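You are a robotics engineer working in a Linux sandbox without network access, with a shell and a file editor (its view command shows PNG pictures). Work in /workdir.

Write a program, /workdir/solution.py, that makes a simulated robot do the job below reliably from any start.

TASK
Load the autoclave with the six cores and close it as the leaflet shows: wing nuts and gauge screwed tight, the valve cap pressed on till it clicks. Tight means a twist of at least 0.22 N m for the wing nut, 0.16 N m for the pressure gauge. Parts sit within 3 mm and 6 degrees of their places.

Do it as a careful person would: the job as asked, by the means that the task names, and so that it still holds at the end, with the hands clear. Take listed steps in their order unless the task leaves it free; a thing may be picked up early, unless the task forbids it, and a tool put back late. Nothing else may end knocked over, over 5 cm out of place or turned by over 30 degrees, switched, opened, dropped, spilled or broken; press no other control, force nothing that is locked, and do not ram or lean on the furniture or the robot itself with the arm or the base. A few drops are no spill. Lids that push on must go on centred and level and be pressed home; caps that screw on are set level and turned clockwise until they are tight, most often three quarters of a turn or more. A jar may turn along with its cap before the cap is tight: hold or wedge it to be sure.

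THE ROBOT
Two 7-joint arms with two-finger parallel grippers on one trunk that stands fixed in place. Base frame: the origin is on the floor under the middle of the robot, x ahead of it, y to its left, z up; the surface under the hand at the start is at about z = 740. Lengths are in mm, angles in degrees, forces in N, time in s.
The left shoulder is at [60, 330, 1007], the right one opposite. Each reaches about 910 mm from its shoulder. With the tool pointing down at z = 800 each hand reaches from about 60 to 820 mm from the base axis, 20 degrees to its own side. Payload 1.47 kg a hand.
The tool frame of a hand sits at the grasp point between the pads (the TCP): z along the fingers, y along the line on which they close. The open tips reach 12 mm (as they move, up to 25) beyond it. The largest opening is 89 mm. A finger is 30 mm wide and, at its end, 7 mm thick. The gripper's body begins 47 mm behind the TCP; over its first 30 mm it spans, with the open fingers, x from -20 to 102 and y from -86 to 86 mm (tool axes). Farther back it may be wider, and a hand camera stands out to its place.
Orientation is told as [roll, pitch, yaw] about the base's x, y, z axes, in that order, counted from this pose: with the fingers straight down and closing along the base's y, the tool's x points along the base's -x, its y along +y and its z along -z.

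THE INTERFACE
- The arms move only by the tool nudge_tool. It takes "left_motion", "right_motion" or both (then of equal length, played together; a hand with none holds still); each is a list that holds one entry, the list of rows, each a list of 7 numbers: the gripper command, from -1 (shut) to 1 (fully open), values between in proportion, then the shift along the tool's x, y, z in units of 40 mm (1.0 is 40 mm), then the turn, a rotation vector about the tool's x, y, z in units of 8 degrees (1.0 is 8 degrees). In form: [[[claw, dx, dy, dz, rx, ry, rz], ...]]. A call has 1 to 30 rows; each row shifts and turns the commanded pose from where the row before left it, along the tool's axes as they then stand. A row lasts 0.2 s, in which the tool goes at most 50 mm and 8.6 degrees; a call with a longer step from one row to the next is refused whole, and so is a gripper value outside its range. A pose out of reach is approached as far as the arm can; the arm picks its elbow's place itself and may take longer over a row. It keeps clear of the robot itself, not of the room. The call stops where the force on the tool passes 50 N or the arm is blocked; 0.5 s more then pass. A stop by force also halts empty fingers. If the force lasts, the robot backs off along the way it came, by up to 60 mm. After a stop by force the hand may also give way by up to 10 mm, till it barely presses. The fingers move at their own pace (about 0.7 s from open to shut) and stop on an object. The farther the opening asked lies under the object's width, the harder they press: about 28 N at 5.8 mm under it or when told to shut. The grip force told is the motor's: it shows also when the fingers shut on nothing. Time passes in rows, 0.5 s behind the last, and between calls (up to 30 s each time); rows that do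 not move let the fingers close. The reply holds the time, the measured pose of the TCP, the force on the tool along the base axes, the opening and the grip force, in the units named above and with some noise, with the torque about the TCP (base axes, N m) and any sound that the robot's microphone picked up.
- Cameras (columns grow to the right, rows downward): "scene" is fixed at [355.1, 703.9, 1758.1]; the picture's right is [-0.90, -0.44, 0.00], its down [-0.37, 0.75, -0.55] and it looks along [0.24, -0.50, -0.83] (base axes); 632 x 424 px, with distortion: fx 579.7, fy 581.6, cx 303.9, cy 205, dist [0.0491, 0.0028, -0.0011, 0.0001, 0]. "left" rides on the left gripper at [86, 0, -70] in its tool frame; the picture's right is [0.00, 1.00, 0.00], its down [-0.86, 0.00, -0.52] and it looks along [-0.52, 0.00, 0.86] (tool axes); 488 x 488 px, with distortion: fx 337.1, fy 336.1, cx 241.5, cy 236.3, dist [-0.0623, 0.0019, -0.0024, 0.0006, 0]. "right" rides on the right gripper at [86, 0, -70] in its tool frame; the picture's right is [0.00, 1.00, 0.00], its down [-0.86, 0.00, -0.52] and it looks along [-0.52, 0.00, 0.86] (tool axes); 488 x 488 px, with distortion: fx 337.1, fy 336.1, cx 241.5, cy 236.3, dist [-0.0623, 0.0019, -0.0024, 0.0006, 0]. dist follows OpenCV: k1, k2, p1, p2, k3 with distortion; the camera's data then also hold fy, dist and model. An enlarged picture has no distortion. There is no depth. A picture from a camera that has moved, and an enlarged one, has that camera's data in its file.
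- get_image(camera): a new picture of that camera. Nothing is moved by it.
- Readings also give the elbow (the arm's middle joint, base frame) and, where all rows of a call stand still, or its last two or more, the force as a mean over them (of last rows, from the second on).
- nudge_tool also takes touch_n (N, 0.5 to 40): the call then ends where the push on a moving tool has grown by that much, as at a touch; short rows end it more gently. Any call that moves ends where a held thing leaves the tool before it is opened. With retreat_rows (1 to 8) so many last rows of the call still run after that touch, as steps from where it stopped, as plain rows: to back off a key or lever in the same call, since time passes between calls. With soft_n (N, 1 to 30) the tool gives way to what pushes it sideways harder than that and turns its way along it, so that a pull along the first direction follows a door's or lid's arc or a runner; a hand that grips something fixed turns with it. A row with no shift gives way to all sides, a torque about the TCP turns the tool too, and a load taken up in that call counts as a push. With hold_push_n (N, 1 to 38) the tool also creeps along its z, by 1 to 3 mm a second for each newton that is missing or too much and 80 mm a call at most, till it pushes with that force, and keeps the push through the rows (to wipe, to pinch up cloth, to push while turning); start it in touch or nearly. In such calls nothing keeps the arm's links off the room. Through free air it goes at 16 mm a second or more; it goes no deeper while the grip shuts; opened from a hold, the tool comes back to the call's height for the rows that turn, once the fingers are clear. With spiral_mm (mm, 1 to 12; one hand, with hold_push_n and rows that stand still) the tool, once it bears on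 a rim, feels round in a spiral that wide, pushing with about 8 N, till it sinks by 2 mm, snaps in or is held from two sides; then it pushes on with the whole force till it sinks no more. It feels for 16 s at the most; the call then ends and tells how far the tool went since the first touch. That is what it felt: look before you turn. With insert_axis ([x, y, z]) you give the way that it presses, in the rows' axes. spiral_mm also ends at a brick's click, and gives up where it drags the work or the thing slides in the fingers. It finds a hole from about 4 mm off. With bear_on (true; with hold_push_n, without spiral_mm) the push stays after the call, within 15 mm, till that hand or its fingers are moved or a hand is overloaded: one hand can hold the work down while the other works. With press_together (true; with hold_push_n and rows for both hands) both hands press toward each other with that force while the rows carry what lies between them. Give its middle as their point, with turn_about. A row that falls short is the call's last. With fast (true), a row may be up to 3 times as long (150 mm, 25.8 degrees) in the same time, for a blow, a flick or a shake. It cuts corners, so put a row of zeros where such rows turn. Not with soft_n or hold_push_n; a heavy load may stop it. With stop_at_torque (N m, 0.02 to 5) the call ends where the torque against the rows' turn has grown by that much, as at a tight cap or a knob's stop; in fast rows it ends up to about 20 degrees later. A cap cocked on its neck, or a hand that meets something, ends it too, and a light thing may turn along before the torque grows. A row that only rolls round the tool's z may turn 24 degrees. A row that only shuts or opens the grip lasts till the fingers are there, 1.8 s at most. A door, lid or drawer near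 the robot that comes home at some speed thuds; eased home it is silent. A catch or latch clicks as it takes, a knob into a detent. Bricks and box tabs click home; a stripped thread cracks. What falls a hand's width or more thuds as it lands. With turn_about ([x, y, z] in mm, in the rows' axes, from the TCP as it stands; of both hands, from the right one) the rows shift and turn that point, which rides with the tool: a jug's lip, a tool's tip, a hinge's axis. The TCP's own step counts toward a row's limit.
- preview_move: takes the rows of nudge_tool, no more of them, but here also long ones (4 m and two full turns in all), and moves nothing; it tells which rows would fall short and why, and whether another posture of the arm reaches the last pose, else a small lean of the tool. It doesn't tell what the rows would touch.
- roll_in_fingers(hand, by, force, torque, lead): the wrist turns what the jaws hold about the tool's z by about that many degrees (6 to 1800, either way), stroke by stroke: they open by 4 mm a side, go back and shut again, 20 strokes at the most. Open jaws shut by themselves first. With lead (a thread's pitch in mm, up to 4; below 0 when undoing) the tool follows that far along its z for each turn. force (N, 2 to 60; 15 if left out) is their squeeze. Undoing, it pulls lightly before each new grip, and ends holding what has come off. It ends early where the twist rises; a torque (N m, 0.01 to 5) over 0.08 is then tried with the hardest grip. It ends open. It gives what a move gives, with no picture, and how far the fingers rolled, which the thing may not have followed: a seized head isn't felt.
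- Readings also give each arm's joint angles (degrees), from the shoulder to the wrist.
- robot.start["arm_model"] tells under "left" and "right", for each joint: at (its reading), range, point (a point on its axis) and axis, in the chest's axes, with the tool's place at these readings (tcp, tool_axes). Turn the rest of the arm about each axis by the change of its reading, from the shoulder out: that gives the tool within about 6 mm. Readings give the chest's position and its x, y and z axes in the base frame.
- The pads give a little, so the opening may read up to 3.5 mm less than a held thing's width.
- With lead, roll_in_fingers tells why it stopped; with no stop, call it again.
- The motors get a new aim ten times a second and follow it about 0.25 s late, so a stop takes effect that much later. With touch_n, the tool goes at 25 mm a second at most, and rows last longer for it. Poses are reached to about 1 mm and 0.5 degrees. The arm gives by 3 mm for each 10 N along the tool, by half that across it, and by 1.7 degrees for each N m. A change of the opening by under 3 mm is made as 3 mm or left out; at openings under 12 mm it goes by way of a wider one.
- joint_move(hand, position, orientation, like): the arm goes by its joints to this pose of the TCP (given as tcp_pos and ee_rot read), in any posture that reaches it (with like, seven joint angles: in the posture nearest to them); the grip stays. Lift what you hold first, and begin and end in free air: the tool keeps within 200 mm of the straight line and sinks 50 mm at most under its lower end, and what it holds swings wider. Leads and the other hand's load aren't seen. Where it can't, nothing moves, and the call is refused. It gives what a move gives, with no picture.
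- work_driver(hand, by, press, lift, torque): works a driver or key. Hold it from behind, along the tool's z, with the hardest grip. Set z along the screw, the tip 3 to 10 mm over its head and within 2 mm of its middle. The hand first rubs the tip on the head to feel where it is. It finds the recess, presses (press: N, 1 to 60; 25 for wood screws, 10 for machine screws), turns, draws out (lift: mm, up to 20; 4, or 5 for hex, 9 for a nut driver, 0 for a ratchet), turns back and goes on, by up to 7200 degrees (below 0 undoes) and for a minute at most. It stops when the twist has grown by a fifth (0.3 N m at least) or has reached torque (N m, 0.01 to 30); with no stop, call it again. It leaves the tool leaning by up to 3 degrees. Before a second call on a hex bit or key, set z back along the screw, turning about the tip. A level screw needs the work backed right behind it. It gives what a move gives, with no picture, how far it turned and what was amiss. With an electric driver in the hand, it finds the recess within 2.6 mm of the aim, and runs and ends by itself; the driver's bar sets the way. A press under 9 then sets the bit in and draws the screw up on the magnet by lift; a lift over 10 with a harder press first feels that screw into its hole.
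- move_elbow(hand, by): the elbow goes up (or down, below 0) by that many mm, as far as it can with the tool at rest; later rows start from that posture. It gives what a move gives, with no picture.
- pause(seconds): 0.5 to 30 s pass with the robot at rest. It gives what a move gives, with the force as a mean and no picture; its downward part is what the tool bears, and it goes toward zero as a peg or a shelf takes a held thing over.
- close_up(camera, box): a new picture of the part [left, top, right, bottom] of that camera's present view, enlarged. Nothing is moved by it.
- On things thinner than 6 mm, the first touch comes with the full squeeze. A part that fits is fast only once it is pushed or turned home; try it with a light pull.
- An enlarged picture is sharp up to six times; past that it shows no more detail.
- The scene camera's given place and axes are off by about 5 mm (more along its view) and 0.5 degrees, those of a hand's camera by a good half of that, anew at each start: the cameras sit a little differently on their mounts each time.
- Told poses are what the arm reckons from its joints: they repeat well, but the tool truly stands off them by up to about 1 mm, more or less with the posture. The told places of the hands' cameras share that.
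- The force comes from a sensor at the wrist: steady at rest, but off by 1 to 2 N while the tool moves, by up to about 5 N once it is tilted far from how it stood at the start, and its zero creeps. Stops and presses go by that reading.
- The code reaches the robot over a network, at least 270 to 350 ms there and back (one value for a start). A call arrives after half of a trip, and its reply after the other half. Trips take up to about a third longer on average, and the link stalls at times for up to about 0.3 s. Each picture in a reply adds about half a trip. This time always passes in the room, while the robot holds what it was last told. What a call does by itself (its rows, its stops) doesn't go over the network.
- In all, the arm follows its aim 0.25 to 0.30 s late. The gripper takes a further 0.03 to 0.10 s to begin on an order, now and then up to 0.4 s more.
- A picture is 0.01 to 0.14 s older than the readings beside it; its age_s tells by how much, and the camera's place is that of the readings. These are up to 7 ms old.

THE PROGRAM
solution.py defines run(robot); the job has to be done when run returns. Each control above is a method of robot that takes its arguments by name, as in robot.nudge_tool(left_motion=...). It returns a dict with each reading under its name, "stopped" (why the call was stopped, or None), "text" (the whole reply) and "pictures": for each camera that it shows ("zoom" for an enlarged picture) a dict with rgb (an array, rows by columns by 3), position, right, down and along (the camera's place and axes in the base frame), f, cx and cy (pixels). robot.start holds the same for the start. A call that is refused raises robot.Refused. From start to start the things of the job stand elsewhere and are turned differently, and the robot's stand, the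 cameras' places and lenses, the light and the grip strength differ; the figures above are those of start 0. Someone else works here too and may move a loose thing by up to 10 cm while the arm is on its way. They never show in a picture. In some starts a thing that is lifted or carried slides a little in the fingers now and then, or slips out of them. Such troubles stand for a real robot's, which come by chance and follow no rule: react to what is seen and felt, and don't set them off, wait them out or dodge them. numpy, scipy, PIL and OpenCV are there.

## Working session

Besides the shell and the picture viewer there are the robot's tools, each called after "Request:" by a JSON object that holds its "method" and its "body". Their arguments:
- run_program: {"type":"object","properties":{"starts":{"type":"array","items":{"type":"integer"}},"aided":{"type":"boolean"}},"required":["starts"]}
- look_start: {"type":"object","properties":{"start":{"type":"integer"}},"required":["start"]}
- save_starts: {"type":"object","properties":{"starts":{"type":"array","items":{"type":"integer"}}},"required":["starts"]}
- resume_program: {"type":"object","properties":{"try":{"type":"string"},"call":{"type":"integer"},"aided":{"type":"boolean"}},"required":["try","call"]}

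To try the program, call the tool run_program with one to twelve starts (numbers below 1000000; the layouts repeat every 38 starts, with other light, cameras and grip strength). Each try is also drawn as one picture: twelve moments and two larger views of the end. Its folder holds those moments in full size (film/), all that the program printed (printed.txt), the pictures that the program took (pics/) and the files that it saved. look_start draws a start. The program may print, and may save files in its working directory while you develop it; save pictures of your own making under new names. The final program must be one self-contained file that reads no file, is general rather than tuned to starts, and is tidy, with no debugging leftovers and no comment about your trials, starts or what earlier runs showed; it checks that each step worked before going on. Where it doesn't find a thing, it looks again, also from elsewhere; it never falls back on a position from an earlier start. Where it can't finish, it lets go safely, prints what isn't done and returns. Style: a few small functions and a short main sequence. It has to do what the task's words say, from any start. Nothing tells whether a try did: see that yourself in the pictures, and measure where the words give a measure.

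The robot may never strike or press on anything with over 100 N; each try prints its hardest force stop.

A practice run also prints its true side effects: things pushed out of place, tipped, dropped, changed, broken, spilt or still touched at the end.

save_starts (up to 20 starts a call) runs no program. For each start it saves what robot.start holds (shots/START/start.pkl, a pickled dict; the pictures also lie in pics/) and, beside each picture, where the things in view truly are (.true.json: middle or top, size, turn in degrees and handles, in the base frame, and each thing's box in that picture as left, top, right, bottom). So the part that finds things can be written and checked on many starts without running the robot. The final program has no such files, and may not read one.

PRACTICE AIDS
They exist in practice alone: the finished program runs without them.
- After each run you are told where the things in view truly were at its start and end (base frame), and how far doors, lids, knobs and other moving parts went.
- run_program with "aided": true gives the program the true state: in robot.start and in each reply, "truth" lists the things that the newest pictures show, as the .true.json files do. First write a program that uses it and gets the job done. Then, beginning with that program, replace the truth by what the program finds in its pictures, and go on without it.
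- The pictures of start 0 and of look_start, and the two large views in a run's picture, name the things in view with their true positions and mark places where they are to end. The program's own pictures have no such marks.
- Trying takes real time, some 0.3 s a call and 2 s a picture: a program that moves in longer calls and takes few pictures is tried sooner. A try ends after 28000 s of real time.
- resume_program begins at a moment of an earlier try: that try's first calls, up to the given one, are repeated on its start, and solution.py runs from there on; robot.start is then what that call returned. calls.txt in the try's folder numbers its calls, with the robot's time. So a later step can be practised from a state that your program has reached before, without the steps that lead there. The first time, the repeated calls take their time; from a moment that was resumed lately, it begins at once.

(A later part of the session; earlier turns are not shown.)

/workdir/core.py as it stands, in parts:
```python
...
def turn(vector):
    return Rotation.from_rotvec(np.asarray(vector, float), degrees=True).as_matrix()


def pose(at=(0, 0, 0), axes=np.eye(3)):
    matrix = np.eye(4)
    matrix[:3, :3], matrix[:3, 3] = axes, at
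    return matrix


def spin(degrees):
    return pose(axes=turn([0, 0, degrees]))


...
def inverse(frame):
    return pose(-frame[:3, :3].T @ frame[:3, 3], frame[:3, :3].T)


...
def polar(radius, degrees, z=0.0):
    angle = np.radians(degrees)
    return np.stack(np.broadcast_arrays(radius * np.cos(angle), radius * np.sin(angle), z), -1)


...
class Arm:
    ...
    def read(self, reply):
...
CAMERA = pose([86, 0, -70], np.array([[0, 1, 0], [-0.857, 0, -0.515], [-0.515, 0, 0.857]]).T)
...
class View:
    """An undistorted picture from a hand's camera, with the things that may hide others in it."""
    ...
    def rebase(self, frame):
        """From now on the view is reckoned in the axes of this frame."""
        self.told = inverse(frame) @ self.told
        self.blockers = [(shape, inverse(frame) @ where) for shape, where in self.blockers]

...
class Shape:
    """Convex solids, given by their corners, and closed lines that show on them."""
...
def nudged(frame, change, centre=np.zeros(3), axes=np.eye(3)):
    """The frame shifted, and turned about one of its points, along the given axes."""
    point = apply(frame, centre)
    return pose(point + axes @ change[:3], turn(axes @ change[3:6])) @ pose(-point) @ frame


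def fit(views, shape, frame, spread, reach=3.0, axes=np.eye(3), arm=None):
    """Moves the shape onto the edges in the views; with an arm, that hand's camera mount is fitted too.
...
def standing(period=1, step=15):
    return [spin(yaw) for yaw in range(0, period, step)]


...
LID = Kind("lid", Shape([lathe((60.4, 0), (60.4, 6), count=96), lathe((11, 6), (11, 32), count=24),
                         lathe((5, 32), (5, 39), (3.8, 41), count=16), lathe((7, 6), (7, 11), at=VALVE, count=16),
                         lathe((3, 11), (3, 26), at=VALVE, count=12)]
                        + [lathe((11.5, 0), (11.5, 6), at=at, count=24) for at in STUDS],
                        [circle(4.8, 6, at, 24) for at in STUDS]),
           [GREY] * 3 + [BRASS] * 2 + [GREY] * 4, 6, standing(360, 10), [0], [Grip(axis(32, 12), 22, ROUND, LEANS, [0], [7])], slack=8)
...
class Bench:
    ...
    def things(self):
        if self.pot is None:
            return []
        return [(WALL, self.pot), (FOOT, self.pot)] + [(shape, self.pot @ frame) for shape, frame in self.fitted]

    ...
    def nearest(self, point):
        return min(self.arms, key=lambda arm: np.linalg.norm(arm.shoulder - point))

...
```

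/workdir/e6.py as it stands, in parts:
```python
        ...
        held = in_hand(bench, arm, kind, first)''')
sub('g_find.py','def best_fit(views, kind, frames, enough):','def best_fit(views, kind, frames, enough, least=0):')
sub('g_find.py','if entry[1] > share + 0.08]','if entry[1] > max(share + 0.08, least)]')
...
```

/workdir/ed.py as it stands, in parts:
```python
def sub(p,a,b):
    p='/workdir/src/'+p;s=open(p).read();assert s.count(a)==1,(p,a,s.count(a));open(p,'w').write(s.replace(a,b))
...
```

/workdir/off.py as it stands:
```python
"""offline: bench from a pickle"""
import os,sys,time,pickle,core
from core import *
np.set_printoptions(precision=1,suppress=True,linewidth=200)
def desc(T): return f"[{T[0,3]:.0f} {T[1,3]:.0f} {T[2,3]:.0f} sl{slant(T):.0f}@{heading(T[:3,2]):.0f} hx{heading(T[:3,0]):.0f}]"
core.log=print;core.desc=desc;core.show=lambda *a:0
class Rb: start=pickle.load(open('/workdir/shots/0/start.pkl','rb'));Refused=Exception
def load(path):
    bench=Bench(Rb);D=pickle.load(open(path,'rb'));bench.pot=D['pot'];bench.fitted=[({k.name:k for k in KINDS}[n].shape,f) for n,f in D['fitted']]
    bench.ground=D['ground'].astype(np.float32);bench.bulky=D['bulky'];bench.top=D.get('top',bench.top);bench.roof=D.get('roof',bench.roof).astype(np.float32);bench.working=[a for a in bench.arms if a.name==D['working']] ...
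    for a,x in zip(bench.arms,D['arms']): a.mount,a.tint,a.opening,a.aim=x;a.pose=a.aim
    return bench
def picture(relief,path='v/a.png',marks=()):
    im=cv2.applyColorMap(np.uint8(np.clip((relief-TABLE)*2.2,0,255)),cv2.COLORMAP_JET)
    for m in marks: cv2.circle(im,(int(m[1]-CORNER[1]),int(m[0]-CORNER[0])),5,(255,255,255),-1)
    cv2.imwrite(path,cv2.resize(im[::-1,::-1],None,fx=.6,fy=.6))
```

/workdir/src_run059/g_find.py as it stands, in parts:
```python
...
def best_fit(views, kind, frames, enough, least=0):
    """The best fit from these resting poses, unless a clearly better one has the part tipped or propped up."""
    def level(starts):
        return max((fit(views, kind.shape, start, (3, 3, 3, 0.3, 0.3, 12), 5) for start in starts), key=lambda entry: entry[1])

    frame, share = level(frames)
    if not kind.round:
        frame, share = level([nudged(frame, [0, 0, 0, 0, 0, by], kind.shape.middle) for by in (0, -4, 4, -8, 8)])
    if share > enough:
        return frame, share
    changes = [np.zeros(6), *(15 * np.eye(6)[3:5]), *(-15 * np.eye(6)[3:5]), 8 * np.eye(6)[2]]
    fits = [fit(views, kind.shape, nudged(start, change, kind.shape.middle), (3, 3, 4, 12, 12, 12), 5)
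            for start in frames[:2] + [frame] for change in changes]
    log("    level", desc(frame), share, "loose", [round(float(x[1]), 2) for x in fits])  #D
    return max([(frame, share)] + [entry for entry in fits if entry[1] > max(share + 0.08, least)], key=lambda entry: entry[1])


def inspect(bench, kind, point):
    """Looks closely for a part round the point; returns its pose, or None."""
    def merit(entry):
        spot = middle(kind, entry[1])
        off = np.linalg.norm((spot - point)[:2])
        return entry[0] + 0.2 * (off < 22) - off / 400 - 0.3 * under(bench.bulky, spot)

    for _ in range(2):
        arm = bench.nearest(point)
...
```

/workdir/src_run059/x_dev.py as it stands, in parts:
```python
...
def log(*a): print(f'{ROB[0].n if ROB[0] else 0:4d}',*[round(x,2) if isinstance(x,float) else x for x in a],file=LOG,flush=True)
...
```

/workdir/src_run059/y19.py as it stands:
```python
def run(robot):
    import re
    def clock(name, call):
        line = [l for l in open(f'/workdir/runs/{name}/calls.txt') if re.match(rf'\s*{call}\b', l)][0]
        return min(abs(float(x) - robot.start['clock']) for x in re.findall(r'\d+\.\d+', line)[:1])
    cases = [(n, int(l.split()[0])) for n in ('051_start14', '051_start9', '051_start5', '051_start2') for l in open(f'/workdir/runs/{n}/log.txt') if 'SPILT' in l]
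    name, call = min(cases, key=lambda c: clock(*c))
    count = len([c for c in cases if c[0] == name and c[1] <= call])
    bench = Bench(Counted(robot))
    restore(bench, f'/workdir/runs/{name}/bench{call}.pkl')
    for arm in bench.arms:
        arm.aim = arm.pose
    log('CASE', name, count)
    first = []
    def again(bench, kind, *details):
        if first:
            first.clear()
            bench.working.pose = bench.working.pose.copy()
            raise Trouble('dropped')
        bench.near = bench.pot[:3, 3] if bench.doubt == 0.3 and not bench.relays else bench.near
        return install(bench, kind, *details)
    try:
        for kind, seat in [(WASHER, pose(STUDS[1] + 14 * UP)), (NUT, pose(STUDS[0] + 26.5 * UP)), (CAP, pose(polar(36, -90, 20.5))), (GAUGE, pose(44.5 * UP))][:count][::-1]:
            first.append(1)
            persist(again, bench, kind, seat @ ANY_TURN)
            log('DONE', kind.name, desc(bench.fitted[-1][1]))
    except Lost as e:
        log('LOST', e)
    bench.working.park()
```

View /workdir/v/a.png

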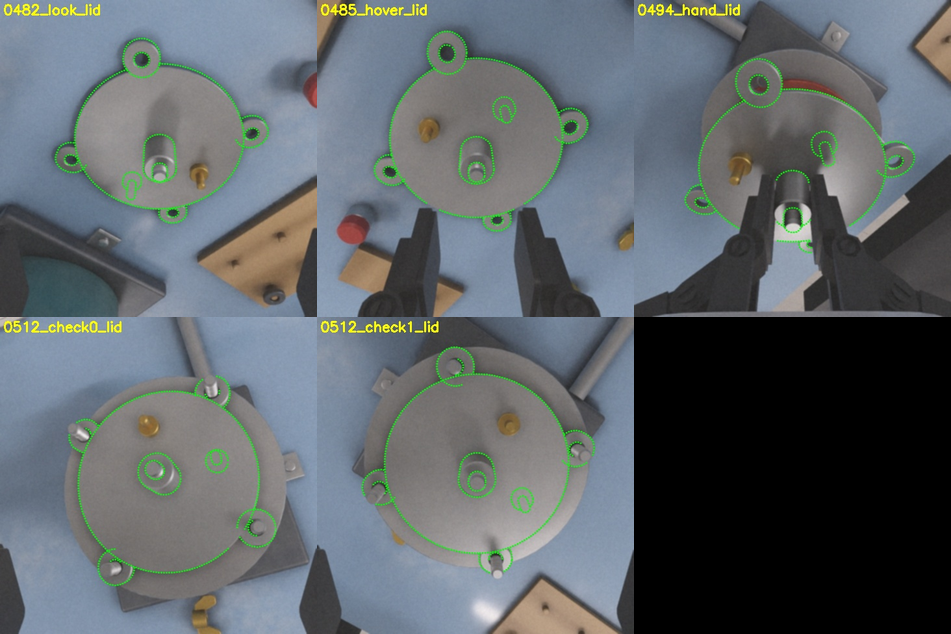

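```bash
cd /workdir && python3 - <<'E'
from ed import *
sub('g_find.py','''    if share > enough:
        return frame, share
''','''    if kind is LID:
        valve = Shape(LID.shape.solids[3:5])
        log("    valve", [round(fit(views, valve, frame @ spin(by), [0.3] * 6, 1.5)[1], 2) for by in (0, 90, 180, 270)])  #D
        frame = max(frame @ np.array(standing(360, 90)), key=lambda turned: fit(views, valve, turned, [0.3] * 6, 1.5)[1])
    if share > enough or kind is LID and share > 0.6:
        return frame, share
''')
E
./mk.sh y9; cat runs/059_start84/pics/$(ls runs/059_start84/pics | grep json | head -1) | tr -d '\n ' | cut -c1-600; echo; grep close_up runs/059_start84/calls.txt | head -2; ls runs/059_start84/pics | grep -c json;  grep -c close_up runs/059_start84/calls.txt
```

```text
{"position":[345.6,167.1,1135.8],"right":[-0.0003,1.0,0.0003],"down":[0.8569,0.0002,0.5154],"along":[0.5154,0.0004,-0.8569],"f":337.1,"cx":241.5,"cy":236.3,"fy":336.1,"dist":[-0.0623,0.0019,-0.0024,0.0006,0],"model":"radial","age_s":0.017}

4 8.8 s close_up
7 12.5 s close_up
341
338
```

```bash
cd /workdir && python3 - <<'E'
from ed import *
s=open('src/g_find.py').read()
a=s.index('    if kind is LID:\n        valve');b=s.index('def inspect')
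s=s[:a]+'''    if share <= enough:
        changes = [np.zeros(6), *(15 * np.eye(6)[3:5]), *(-15 * np.eye(6)[3:5]), 8 * np.eye(6)[2]]
        fits = [fit(views, kind.shape, nudged(start, change, kind.shape.middle), (3, 3, 4, 12, 12, 12), 5)
                for start in frames[:2] + [frame] for change in changes]
        log("    level", desc(frame), share, "loose", [round(float(x[1]), 2) for x in fits])  #D
        frame, share = max([(frame, share)] + [entry for entry in fits if entry[1] > max(share + 0.08, least)], key=lambda entry: entry[1])
    return valve_side(views, frame) if kind is LID else frame, share


def valve_side(views, lid):
    """The lid's pose turned by quarters to where its valve is seen; the rest of it looks the same four ways."""
    valve = Shape(LID.shape.solids[3:5])
    log("    valve", [round(fit(views, valve, lid @ spin(by), [0.3] * 6, 1.5)[1], 2) for by in (0, 90, 180, 270)])  #D
    return max(lid @ np.array(standing(360, 90)), key=lambda frame: fit(views, valve, frame, [0.3] * 6, 1.5)[1])


'''+s[b:]
open('src/g_find.py','w').write(s)
E
./mk.sh y9; cat > rv.py <<'E'
"""views of a finished whole run"""
from off import *
import glob,re
from dv import load as pic
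core.drawn=lambda *a,**k:0
def P(s):
    m=re.search(r'\[(\S+) (\S+) (\S+) sl(\S+)@(\S+) hx(\S+)\]',s);x,y,z,sl,at,hx=map(float,m.groups())
    return pose([x,y,z],turn(polar(sl,at+90)))@spin(hx)
def bench_at(run,call):
    B=sorted((int(re.search(r'bench(\d+)',f)[1]),f) for f in glob.glob(run+'/bench*.pkl'))
    return load(([f for k,f in B if k<call] or [B[0][1]])[-1])
def views_at(run,call,n,b,side,width=89):
    calls=[int(l.split()[0]) for l in open(run+'/calls.txt') if 'close_up' in l]
    F=sorted(glob.glob(f'{run}/pics/*_zoom.png'),key=lambda x:int(x.split('/')[-1].split('_')[0]))
    i=max(k for k,c in enumerate(calls) if c<=call);V=[];a=b.arms[side];a.width=width
    for f in [F[i-k] for k in n]:
        p=pic(f);a.pose=pose(p['position'],np.column_stack([p['right'],p['down'],p['along']]))@inverse(CAMERA);V.append(View(p,a,b.things()))
    return V
E
cat > t31.py <<'E'
from rv import *
for run in sorted(glob.glob('runs/059_*')):
    L=open(run+'/log.txt').read().split('\n')
    for i,l in enumerate(L):
        if ' inspect lid' in l and 'score' in l:
            f=[x for x in L[i:i+6] if '  fit ' in x][0];call=int(f.split()[0]);b=bench_at(run,call);fr=P(f)
            V=views_at(run,call,(1,0),b,b.arms.index(b.nearest(fr[:3,3])))
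            core.log=lambda *a:print(run[5:],'look',*[np.array(x) for x in a]);valve_side(V,fr)
        if 'plan lid' in l: side=int('right' in l)
        if 'check lid' in l:
            call=int(l.split()[0]);b=bench_at(run,call);pots=[P(x) for x in L[i-8:i] if '  pot [' in x][-2:]
            V=views_at(run,call,(3,1),b,side)
            for v,p in zip(V,pots): v.rebase(p)
            core.log=lambda *a:print(run[5:],'check',*[np.array(x) for x in a]);valve_side(V,P(l))
E
sed -i 's/precision=1/precision=2/' off.py; python3 t31.py
```

```text
059_start123 look     valve [0.91 0.08 0.15 0.13]
059_start123 check     valve [0.71 0.13 0.13 0.06]
059_start78 look     valve [0.89 0.   0.02 0.  ]
059_start78 check     valve [0.72 0.01 0.   0.  ]
059_start81 look     valve [0.84 0.09 0.   0.08]
059_start81 check     valve [0.56 0.04 0.01 0.  ]
059_start83 look     valve [0.82 0.   0.   0.  ]
059_start83 check     valve [0.72 0.01 0.   0.  ]
059_start84 look     valve [0.29 0.82 0.2  0.19]
059_start84 check     valve [0.13 0.82 0.23 0.22]
059_start86 look     valve [0.79 0.12 0.05 0.11]
059_start86 check     valve [0.71 0.06 0.02 0.  ]
059_start90 look     valve [0.83 0.16 0.13 0.11]
059_start90 check     valve [0.76 0.07 0.11 0.1 ]
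059_start91 look     valve [0.88 0.   0.   0.  ]
059_start91 check     valve [0.71 0.   0.   0.  ]
059_start92 look     valve [0.75 0.02 0.   0.02]
059_start92 check     valve [0.73 0.   0.   0.  ]
059_start93 look     valve [0.76 0.05 0.09 0.05]
059_start93 check     valve [0.73 0.06 0.08 0.1 ]
059_start94 look     valve [0.79 0.08 0.08 0.11]
059_start94 look     valve [0.84 0.48 0.17 0.16]
059_start94 check     valve [0.84 0.13 0.17 0.1 ]
059_start95 look     valve [0.75 0.   0.03 0.15]
059_start95 check     valve [0.82 0.   0.01 0.  ]
```

```bash
cd /workdir && ls && wc -l src/*.py && cat final.sh && cat mk.sh
```

```text
__pycache__
ck.sh
core.py
d1.py
d2.py
d3.py
dv.py
dvo.py
e1.py
e2.py
e3.py
e4.py
e5.py
e6.py
e7.py
ed.py
final.sh
lg.sh
m1.py
m10.py
m11.py
m12.py
m2.py
m3.py
m4.py
m5.py
m6.py
m7.py
m8.py
m9.py
mk.sh
mont.py
off.py
pics
runs
rv.py
rz.py
sh.sh
shots
solution.py
src
src_bak5
src_ctx14
src_run033
src_run038
src_run041
src_run047
src_run050
src_run059
st.py
start0
sv.py
t1.py
t10.py
t11.py
t12.py
t13.py
t14.py
t15.py
t16.py
t17.py
t18.py
t19.py
t2.py
t20.py
t21.py
t22.py
t23.py
t24.py
t25.py
t26.py
t27.py
t28.py
t29.py
t3.py
t30.py
t31.py
t4.py
t5.py
t6.py
t7.py
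t8.py
t9.py
tr.sh
truth.py
v
vis.py
    76 src/a_head.py
   141 src/b_arm.py
    88 src/c_view.py
   162 src/d_fit.py
   128 src/e_parts.py
   164 src/f_room.py
   202 src/g_find.py
   344 src/h_handle.py
   265 src/i_steps.py
    21 src/x1.py
    19 src/x2.py
    19 src/x3.py
    21 src/x4.py
    23 src/x5.py
    10 src/x6.py
    32 src/x7.py
    59 src/x_base.py
    39 src/x_dev.py
    45 src/x_exp.py
    13 src/y1.py
    14 src/y10.py
    46 src/y11.py
    18 src/y12.py
    14 src/y13.py
     7 src/y14.py
    30 src/y15.py
    25 src/y16.py
    60 src/y17.py
    32 src/y18.py
    31 src/y19.py
    11 src/y2.py
    20 src/y3.py
    40 src/y4.py
    51 src/y5.py
    51 src/y6.py
     9 src/y7.py
    13 src/y8.py
     5 src/y9.py
  2348 total
#!/bin/bash
# final.sh [out] : the program without its development lines
cd /workdir; out=${1:-solution.py}
cat src/[a-w]_*.py | grep -v '#D$' | cat -s > /tmp/f0.py
python3 - "$out" <<'PY'
import re,sys
s=open('/tmp/f0.py').read()
s=re.sub(r'\n+(def |class |# -----)',r'\n\n\n\1',s)
s=re.sub(r'(# -----[^\n]*)\n\n\n',r'\1\n\n',s)
s=re.sub(r'\n\n(?=[A-Z_]+(, [A-Z_]+)* = )',lambda m:m[0],s)
lines=s.split('\n');out=[]
for i,l in enumerate(lines):
    if l and not l[0].isspace() and len(out)>1 and out[-1]=='' and out[-2].startswith('    ') and not out[-2].startswith('      '*2+' ') and re.match(r'[A-Za-z_, ]+ = ',l): out.append('')
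    out.append(l)
open(sys.argv[1],'w').write('\n'.join(out).rstrip()+'\n')
PY
python3 -m py_compile $out && grep -n -E '\b(log|show|drawn|keep|desc)\(' $out | grep -v np.log; python3 -m pyflakes $out 2>/dev/null; wc $out; awk 'length>130' $out | wc -l
#!/bin/bash
# mk.sh yN : core + dev helpers + main yN
cd /workdir; cat src/[a-w]_*.py src/x_dev.py src/$1.py > solution.py; cat src/[a-w]_*.py > core.py; python3 -m py_compile solution.py
```

```bash
cd /workdir && cat src/a_head.py src/b_arm.py src/c_view.py src/d_fit.py
```

```text
"""Loads the bench autoclave and closes it, in the order of its leaflet."""
from collections import namedtuple
from itertools import product

import cv2
import numpy as np
from scipy.spatial import ConvexHull
from scipy.spatial.transform import Rotation

UP = np.array([0.0, 0.0, 1.0])
TABLE = 740.0


class Trouble(Exception):
    """A step went wrong in a way that another attempt may mend."""


class Lost(Exception):
    """The job can't be finished."""


# ---------------------------------------------------------------- poses (4 x 4 matrices, mm and degrees)

def turn(vector):
    return Rotation.from_rotvec(np.asarray(vector, float), degrees=True).as_matrix()


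def pose(at=(0, 0, 0), axes=np.eye(3)):
    matrix = np.eye(4)
    matrix[:3, :3], matrix[:3, 3] = axes, at
    return matrix


def spin(degrees):
    return pose(axes=turn([0, 0, degrees]))


def raised(frame, by):
    return pose([0, 0, by]) @ frame


def inverse(frame):
    return pose(-frame[:3, :3].T @ frame[:3, 3], frame[:3, :3].T)


def apply(frame, points):
    return np.asarray(points, float) @ frame[:3, :3].T + frame[:3, 3]


def heading(vector):
    return np.degrees(np.arctan2(vector[1], vector[0]))


def polar(radius, degrees, z=0.0):
    angle = np.radians(degrees)
    return np.stack(np.broadcast_arrays(radius * np.cos(angle), radius * np.sin(angle), z), -1)


def wrap(degrees, period=360):
    return (degrees + period / 2) % period - period / 2


def slant(frame):
    """Angle between the frame's z axis and the upright."""
    return np.degrees(np.arccos(np.clip(frame[2, 2], -1, 1)))


def apart(a, b):
    """Distance in plan between two frames."""
    return np.linalg.norm(a[:2, 3] - b[:2, 3])


def pointing(yaw, tilt=0.0):
    """Tool axes with the fingers down; a positive tilt lifts the camera's side."""
    return turn([0, 0, yaw]) @ turn([0, tilt, 0]) @ np.diag([-1.0, 1.0, -1.0])


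# ---------------------------------------------------------------- arms

def tip_reach(width):
    """How far the finger tips stand beyond the TCP at this opening."""
    return np.sqrt(55 ** 2 - ((width - 17) / 2) ** 2) - 30.4


class Arm:
    def __init__(self, robot, name):
        self.robot, self.name = robot, name
        self.model = {key: np.array(value, float) for key, value in robot.start["arm_model"][name].items()}
        self.chest = np.array(robot.start["chest position"])
        self.shoulder = self.chest + self.model["point"][0]
        self.side = np.sign(self.shoulder[1])
        self.home = pose([330, 480 * self.side, 1020], pointing(180 + 30 * self.side))
        self.opening, self.mount, self.tint, self.heard = 89.0, np.eye(4), None, ""
        self.read(robot.start)
        self.aim = self.pose

    def read(self, reply):
        angles = Rotation.from_euler("xyz", reply[self.name + "_ee_rot"], degrees=True)
        self.pose = pose(reply[self.name + "_tcp_pos"], angles.as_matrix() @ pointing(0))
        self.width = reply[self.name + "_gripper_width"]
        self.force = np.array(reply.get(self.name + "_mean force", reply[self.name + "_force"]))
        self.torque = np.array(reply[self.name + "_torque"])
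        self.joints = np.array(reply[self.name + "_joint angles"])
        self.stopped, self.text = reply["stopped"], reply["text"]
        self.heard += " ".join(line for line in self.text.splitlines() if line.startswith("heard"))

    def forward(self, joints):
        """Joint axes, joint places, tool axes and TCP for a batch of postures."""
        m, count = self.model, len(joints)
        rot, shift, axes, points = np.tile(np.eye(3), (count, 1, 1)), np.tile(self.chest, (count, 1)), [], []
        for j in range(7):
            axes.append(rot @ m["axis"][j])
            points.append(rot @ m["point"][j] + shift)
            rot = rot @ turn(np.outer(joints[:, j] - m["at"][j], m["axis"][j]))
            shift = points[-1] - rot @ m["point"][j]
        return np.stack(axes, 1), np.stack(points, 1), rot @ m["tool_axes"].T, rot @ m["tcp"] + shift

    def solve(self, frames, seed=None):
        """Elbow-up postures for a batch of tool poses, and how comfortable they are (below 0: out of reach)."""
        frames = np.reshape(frames, (-1, 4, 4))
        side, (low, high) = np.sign(self.model["axis"][0, 2]), self.model["range"].T
        bearing = heading((frames[:, :3, 3] - 200 * frames[:, :3, 2] - self.shoulder).T)
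        yaw = heading(frames[:, :3, 1].T) - 90
        joints = np.tile([0.0, 20, 0, 100, 0, 60, 0], (len(frames), 1))
        joints[:, 0], joints[:, 6] = side * bearing, side * wrap(180 - yaw + bearing)
        if seed is not None:
            joints[:] = seed
        weight = np.array([1, 1, 0.15, 1, 1, 1, 1.0])
        for _ in range(30):
            axes, points, rot, tcp = self.forward(joints)
            miss = np.hstack([frames[:, :3, 3] - tcp,
                              300 * Rotation.from_matrix(frames[:, :3, :3] @ rot.transpose(0, 2, 1)).as_rotvec()])
            jac = np.concatenate([np.cross(axes, tcp[:, None] - points), 300 * axes], 2) * weight[:, None]
            step = jac @ np.linalg.solve(jac.transpose(0, 2, 1) @ jac + 60 * np.eye(6), miss[..., None])
            step = np.degrees(step[..., 0]) * weight
            joints = np.clip(joints + step / np.maximum(1, np.abs(step).max(1, keepdims=True) / 20), low, high)
        ease = np.column_stack([np.minimum(joints - low, high - joints) - [15, 10, 15, 5, 30, 10, 25],
                                60 - np.abs(joints[:, 2]), 4 * (joints[:, 3] - 39), np.maximum(-15, 100 - np.abs(joints[:, 4])),
                                2 * (joints[:, 5] - 22)]).min(1)
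        return joints, np.where(np.linalg.norm(miss, axis=1) < 1.5, ease, -99)

    def drawn_in(self, frames, bend=42):
        """The poses, each drawn toward the shoulder until the elbow reads this much; at 23 the arm is straight."""
        frames = np.array(frames)
        for _ in range(25):
            far = self.solve(frames)[0][:, 3] < bend
            if not far.any():
                break
            frames[far, :2, 3] += 0.007 * (self.shoulder[:2] - frames[far, :2, 3])
        return frames

    def travel(self, frame):
        """A free move by the joints, high over everything; tells whether there was a way."""
        if self.aim[2, 3] < 990:
            self.move(raised(self.aim, 15), *self.drawn_in([raised(self.aim, 1010 - self.aim[2, 3])]))
        angles = Rotation.from_matrix(frame[:3, :3] @ pointing(0)).as_euler("xyz", degrees=True)
        try:
            self.read(self.robot.joint_move(hand=self.name, position=frame[:3, 3].tolist(), orientation=angles.tolist(),
                                            like=self.solve(frame)[0][0].tolist()))
        except self.robot.Refused as refusal:  #D
            log("refused", desc(frame), self.joints, refusal)  #D
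            return False  #D
        except self.robot.Refused:
            return False
        self.aim = self.pose if self.stopped else frame
        return not self.stopped

    def park(self):
        """Takes the hand out to its own side. While there is no free way, it edges the joints toward that posture."""
        for _ in range(10):
            if self.travel(self.home):
                break
            way = self.solve(self.home)[0][0] - self.joints
            _, _, axes, places = self.forward(self.joints + np.outer(np.linspace(0, 35, 8)[1:], way / max(35, *np.abs(way))))
            self.move(*map(pose, np.maximum(places, [250, -900, 1010]), axes))
            log("STAGE", self.joints, desc(self.pose), self.stopped, 'out of reach' in self.text)  #D

    def unwind(self):
        """Brings the arm back to an elbow-up posture, if it has left that."""
        if abs(self.joints[2]) > 50:
            before = self.joints  #D
            self.read(self.robot.move_elbow(hand=self.name, by=200))
            log("ELBOW", before, self.joints, self.pose[:3, 3] - self.aim[:3, 3], self.stopped)  #D
            self.aim = self.pose
        if self.joints[3] < 23 or np.abs(self.joints - self.solve(self.pose)[0][0]).max() > 75:
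            log("UNWIND", self.joints, self.solve(self.pose))  #D
            self.park()

    def arc(self, goal):
        """Poses from here to the goal with all joints turning evenly, so that the wrist neither flips nor meets its stop."""
        ends = self.solve([self.aim, goal])[0]
        count = max(np.linalg.norm(goal[:3, 3] - self.aim[:3, 3]) / 30, np.abs(ends[1] - ends[0]).max() / 7.5)
        _, _, axes, places = self.forward(np.linspace(*ends, int(count) + 2))
        return np.array([self.aim, *map(pose, places[1:-1], axes[1:-1]), goal])

    def move(self, *frames, step=40, twist=8, rest=0, **options):
        """Straight moves through the given poses; tells whether something stopped them."""
        rows = []
        for frame in frames:
            change = Rotation.from_matrix(self.aim[:3, :3].T @ frame[:3, :3]).as_rotvec(degrees=True)
            way = self.aim[:3, :3].T @ (frame[:3, 3] - self.aim[:3, 3])
            count = max(1, int(np.ceil(max(np.linalg.norm(way) / step, np.linalg.norm(change) / twist))))
            rows += [[*(turn(-change * i / count) @ way / count / 40), *(change / count / 8)] for i in range(count)]
            self.aim = frame
        rows = [[float(x) for x in (self.opening / 44.5 - 1, *row)] for row in rows + [np.zeros(6)] * rest]
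        for first in range(0, len(rows), 30):
            self.read(self.robot.nudge_tool(**{self.name + "_motion": [rows[first:first + 30]]}, **options))
            if self.stopped:
                break
        cut = bool(self.stopped) or "out of reach" in self.text and np.abs(self.pose - self.aim).max() > 4
        if cut:
            self.aim = self.pose
        return cut

    def grip(self, opening):
        self.opening = float(np.clip(opening, 0, 89))
        self.move(rest=1)


# ---------------------------------------------------------------- pictures

CAMERA = pose([86, 0, -70], np.array([[0, 1, 0], [-0.857, 0, -0.515], [-0.515, 0, 0.857]]).T)
GREY, BRASS, RED, BARE, WOOD = range(5)


def ramp(values, low, high):
    return np.clip((values - low) / (high - low), 0, 1)


def fill(image, corners, value):
    """Paints the convex hull of the corners, which are given as row and column."""
    cv2.fillConvexPoly(image, cv2.convexHull(np.round(16 * corners[:, 1::-1]).astype(np.int32)), float(value), shift=4)


def disc(radius):
    return cv2.getStructuringElement(cv2.MORPH_ELLIPSE, (2 * int(radius) + 1,) * 2)


class View:
    """An undistorted picture from a hand's camera, with the things that may hide others in it."""

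    def __init__(self, picture, arm, blockers=()):
        u, _, v = np.linalg.svd(np.column_stack([picture["right"], picture["down"], picture["along"]]))
        self.arm, self.told = arm, pose(picture["position"], u @ v)
        self.focal, self.centre = picture["f"], np.array([picture["cx"], picture["cy"]])
        self.rgb = cv2.GaussianBlur(picture["rgb"].astype(np.float32), (0, 0), 0.8)
        self.blockers = [(fingers(arm.width), arm.pose), *blockers]
        self.colours = self.sort_colours()

    @property
    def camera(self):
        return self.told @ self.arm.mount

    def rebase(self, frame):
        """From now on the view is reckoned in the axes of this frame."""
        self.told = inverse(frame) @ self.told
        self.blockers = [(shape, inverse(frame) @ where) for shape, where in self.blockers]

    def scale(self, point):
        """Pixels to the mm at this point."""
        return self.focal / max(20, apply(inverse(self.camera), point)[2])

    def project(self, points):
        local = apply(inverse(self.camera), points)
        return self.centre + self.focal * local[..., :2] / np.maximum(local[..., 2:], 1)

    def sort_colours(self):
        """How surely each pixel is grey, brass, red, bare bench or wood. The blue bench gives the colour cast."""
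        red, green, blue = np.log(self.rgb + 8).transpose(2, 0, 1)
        hues = np.dstack([red - blue, green - (red + blue) / 2])
        if self.arm.tint is None:
            self.arm.tint = np.median(hues[hues[..., 0] <= np.percentile(hues[..., 0], 50)], axis=0)
        warmth, yellow = (hues - self.arm.tint).transpose(2, 0, 1)
        bare, warm = ramp(warmth, 0.21, 0.13), ramp(warmth, 0.42, 0.56)
        brass, red = warm * ramp(yellow, 0.045, 0.085), warm * ramp(yellow, -0.06, -0.14)
        shown = np.ones(warmth.shape, np.float32)
        for shape, frame in self.blockers:
            for solid in shape.solids:
                fill(shown, self.project(apply(frame, solid))[:, ::-1], 0)
        return np.dstack([1 - bare - warm, brass, red, bare, warm - brass - red]) * cv2.erode(shown, disc(4))[..., None]

    def plan(self, colour, corner, size, cell=1):
        """A colour as it lies on a level grid whose rows run along x from the corner."""
        steps = self.camera[:3, :3].T @ np.column_stack([[0, cell, 0], [cell, 0, 0], corner - self.camera[:3, 3]])
        lens = np.array([[self.focal, 0, self.centre[0]], [0, self.focal, self.centre[1]], [0, 0, 1]])
        return cv2.warpPerspective(self.colours[..., colour].astype(np.float32), lens @ steps, size[::-1],
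                                   flags=cv2.INTER_LINEAR | cv2.WARP_INVERSE_MAP)


def snap(arm, point=None, radius=None, blockers=()):
    """A picture from the hand's camera, enlarged round a point if one is given."""
    box = [0, 0, 488, 488]
    if radius:
        x, y, depth = apply(inverse(arm.pose @ CAMERA @ arm.mount), point)
        half = np.clip(337 * radius / depth, 41, 243)
        u, v = np.clip([241.5 + 337 * x / depth, 236.3 + 337 * y / depth], half, 487 - half)
        box = [int(edge) for edge in (u - half, v - half, u + half, v + half)]
    return View(arm.robot.close_up(camera=arm.name, box=box)["pictures"]["zoom"], arm, blockers)


def viewpoint(arm, point, distance, wrist, tilt, lean=0):
    """The tool pose that centres the point in the camera, leaning away from the shoulder by so many degrees."""
    bearing = heading(point - arm.shoulder)
    axes = turn(polar(lean, bearing - 90)) @ pointing(bearing + wrist, tilt)
    return pose(point - axes @ apply(CAMERA, [0, 0, distance]), axes)

# ---------------------------------------------------------------- shapes, and fitting them to pictures

def circle(radius, z, at=(0, 0), count=48):
    return polar(radius, np.arange(count) * 360 / count, z) + [at[0], at[1], 0]


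def lathe(*profile, at=(0, 0), count=48):
    return np.vstack([circle(radius, z, at, count) for radius, z in profile])


def block(xs, ys, zs):
    return np.array(list(product(xs, ys, zs)), float)


class Shape:
    """Convex solids, given by their corners, and closed lines that show on them."""

    def __init__(self, solids, rims=()):
        self.solids, self.rims = list(solids), list(rims)
        self.faces = [np.unique(ConvexHull(solid).equations.round(4), axis=0) for solid in self.solids]
        self.corners = np.vstack(self.solids)
        self.middle = (self.corners.min(0) + self.corners.max(0)) / 2
        self.radius = np.linalg.norm(self.corners - self.middle, axis=1).max()

    def hides(self, eye, points, margin):
        hidden = np.zeros(len(points), bool)
        for faces in self.faces:
            near = faces[:, :3] @ eye + faces[:, 3] - margin
            far = points @ faces[:, :3].T + faces[:, 3] - margin
            cut = near / np.where(np.abs(near - far) < 1e-9, 1e-9, near - far)
            enters = np.where((near > 0) & (far <= 0), cut, 0).max(1)
            leaves = np.where((near <= 0) & (far > 0), cut, 1).min(1)
            hidden |= ~((near > 0) & (far > 0)).any(1) & (enters < leaves)
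        return hidden

    def outline(self, view, frame):
        """Visible edge points in the shape's own axes, and the edges' normals in the picture."""
        loops = [solid[cv2.convexHull(view.project(apply(frame, solid)).astype(np.float32), returnPoints=False)[:, 0]]
                 for solid in self.solids] + self.rims
        points, normals = [], []
        for loop in loops:
            loop = np.vstack([loop, loop[:1]])
            steps = np.diff(view.project(apply(frame, loop)), axis=0)
            lengths = np.linalg.norm(steps, axis=1) + 1e-9
            run = np.append(0, np.cumsum(lengths))
            marks = np.arange(2, run[-1], max(4, run[-1] / 250))
            index = np.searchsorted(run, marks) - 1
            points.append(loop[index] + np.diff(loop, axis=0)[index] * ((marks - run[index]) / lengths[index])[:, None])
            normals.append(steps[index, ::-1] * [1, -1] / lengths[index, None])
        points, normals = np.vstack(points), np.vstack(normals)
        placed = apply(frame, points)
        pixels = view.project(placed)
        shown = ((pixels > 3) & (pixels < np.array(view.rgb.shape[1::-1]) - 4)).all(1)
        for shape, where, margin in [(self, frame, -0.15)] + [(*blocker, 0.8) for blocker in view.blockers]:
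            back = inverse(where)
            shown &= ~shape.hides(apply(back, view.camera[:3, 3]), apply(back, placed), margin)
        return points[shown], normals[shown]


def nearest_edges(image, pixels, normals, reach):
    """Offset along each normal of the best edge within reach, and whether there is one."""
    offsets = np.arange(-np.ceil(reach) - 1, np.ceil(reach) + 1.1, 0.5)
    grid = (pixels[:, None] + offsets[:, None] * normals[:, None]).astype(np.float32)
    profile = cv2.remap(image, grid[..., 0], grid[..., 1], cv2.INTER_LINEAR, borderMode=cv2.BORDER_REPLICATE)
    slope = np.linalg.norm(np.atleast_3d(profile[:, 2:] - profile[:, :-2]), axis=2)
    before, here, after = slope[:, :-2], slope[:, 1:-1], slope[:, 2:]
    peaks = here * (here > before) * (here >= after) * (here > 2.5) * np.exp(-(offsets[2:-2] / reach) ** 2)
    best = np.arange(len(pixels)), peaks.argmax(1)
    bend = np.minimum(before[best] - 2 * here[best] + after[best], -1e-6)
    return offsets[2:-2][best[1]] + 0.25 * (before[best] - after[best]) / bend, peaks[best] > 0


def nudged(frame, change, centre=np.zeros(3), axes=np.eye(3)):
    """The frame shifted, and turned about one of its points, along the given axes."""
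    point = apply(frame, centre)
    return pose(point + axes @ change[:3], turn(axes @ change[3:6])) @ pose(-point) @ frame


def fit(views, shape, frame, spread, reach=3.0, axes=np.eye(3), arm=None):
    """Moves the shape onto the edges in the views; with an arm, that hand's camera mount is fitted too.

    Spread is how far the pose may be off (x, y, z and turns about them), reach how far edges are sought, in mm.
    Returns the pose and the share of the outline that lies on edges.
    """
    spread = np.array(list(spread) + [3, 3, 3, 0.3, 0.3, 0.3] * (arm is not None), float)
    change, share = np.zeros(len(spread)), 0.0

    def place(values):
        if arm:
            arm.mount = pose(values[6:9], turn(values[9:]))
        return nudged(frame, values, shape.middle, axes)

    for scope in np.geomspace(reach, 0.3, 9):
        where, found, total = place(change), [], 0
        for view in views:
            points, normals = shape.outline(view, where)
            total += len(points)
            if len(points):
                scale = view.scale(apply(where, shape.middle))
                pixels = view.project(apply(where, points))
                offset, seen = nearest_edges(view.rgb, pixels, normals, max(2, scope * scale))
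                goal = (pixels * normals).sum(1) + offset
                found.append((view, points[seen], normals[seen], goal[seen], max(0.7, 0.12 * scale, scope * scale / 3)))
        if total < 20:
            return frame, 0.0

        def misses(values):
            where = place(values)
            return np.concatenate([((view.project(apply(where, points)) * normals).sum(1) - goal) / width
                                   for view, points, normals, goal, width in found])

        miss = misses(change)
        slopes = np.column_stack([(misses(change + step) - miss) / 0.01 for step in 0.01 * np.eye(len(change))])
        for _ in range(3):
            weighted = slopes.T * (0.25 / (1 + miss ** 2))
            step = np.linalg.solve(weighted @ slopes + np.diag(spread ** -2), -weighted @ miss - change / spread ** 2)
            change, miss = change + step, miss + slopes @ step
        share = np.sum(np.abs(miss) < 1.5) / total
    return place(change), share


def match(view, kind, point, reach):
    """Resting poses of a kind within reach of the point, each with how well it suits the colours, the best first."""
    cell, size = 1 + (reach > 150 or kind.shape.radius > 50), kind.shape.radius
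    half, eye = int((1.2 * size + 12) / cell), view.camera[:3, 3]
    span, middle = half + reach // cell, np.append(point[:2], TABLE + kind.level)
    seen = {colour: view.plan(colour, middle - [span * cell, span * cell, 0], (2 * span + 1,) * 2, cell)
            for colour in set(kind.colours)}
    found = []
    for rest in kind.rests[::3 if reach > 150 and len(kind.rests) > 12 else 1]:
        frame = pose(np.append(point[:2] - apply(rest, kind.shape.middle)[:2], TABLE)) @ rest
        layers = sorted(zip([apply(frame, solid) for solid in kind.shape.solids], kind.colours), key=lambda layer: layer[0][:, 2].max())
        stencil = np.full((2 * half + 1,) * 2, BARE, np.uint8)
        for corners, colour in layers + [(apply(frame, hole), BARE) for hole in kind.holes]:
            fill(stencil, (eye + (corners - eye) * (middle[2] - eye[2]) / (corners[:, 2:] - eye[2]) - middle) / cell + half, colour)
        score = weights = 0
        for colour, image in seen.items():
            inside = (stencil == colour).astype(np.float32)
            if inside.sum() * cell ** 2 > 40:
                band = cv2.dilate(inside, disc(6 / cell)) - inside
                weight = inside.sum() ** 0.5
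                score = score + weight * cv2.matchTemplate(image, inside / inside.sum() - band / band.sum(), cv2.TM_CCORR)
                weights += weight
        score /= weights
        for peak in np.argwhere((score > 0.3) & (score == cv2.dilate(score, disc(14 / cell)))):
            found.append((score[tuple(peak)], pose([*(peak * cell - reach // cell * cell), 0]) @ frame))
    return sorted(found, key=lambda entry: -entry[0])


def trace(views, kind, spots):
    """Resting poses of a kind on these spots, those first whose outline meets the most edges. Colours play no part."""
    found, shifts = [], spots - spots.mean(0)
    for rest in kind.rests:
        frame, shares = pose(spots.mean(0) - apply(rest, kind.shape.middle) * [1, 1, 0]) @ rest, 0
        for view in views:
            points, normals = kind.shape.outline(view, frame)
            seen = [nearest_edges(view.rgb, view.project(point + shifts), np.tile(normal, (len(spots), 1)), 1.5 * view.scale(point))[1]
                    for point, normal in zip(apply(frame, points), normals)]
            shares = shares + np.mean(seen, axis=0)
        found += [(shares[index], pose(shifts[index]) @ frame) for index in np.argsort(-shares)[:6]]
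    return [frame for _, frame in sorted(found, key=lambda entry: -entry[0])]
```

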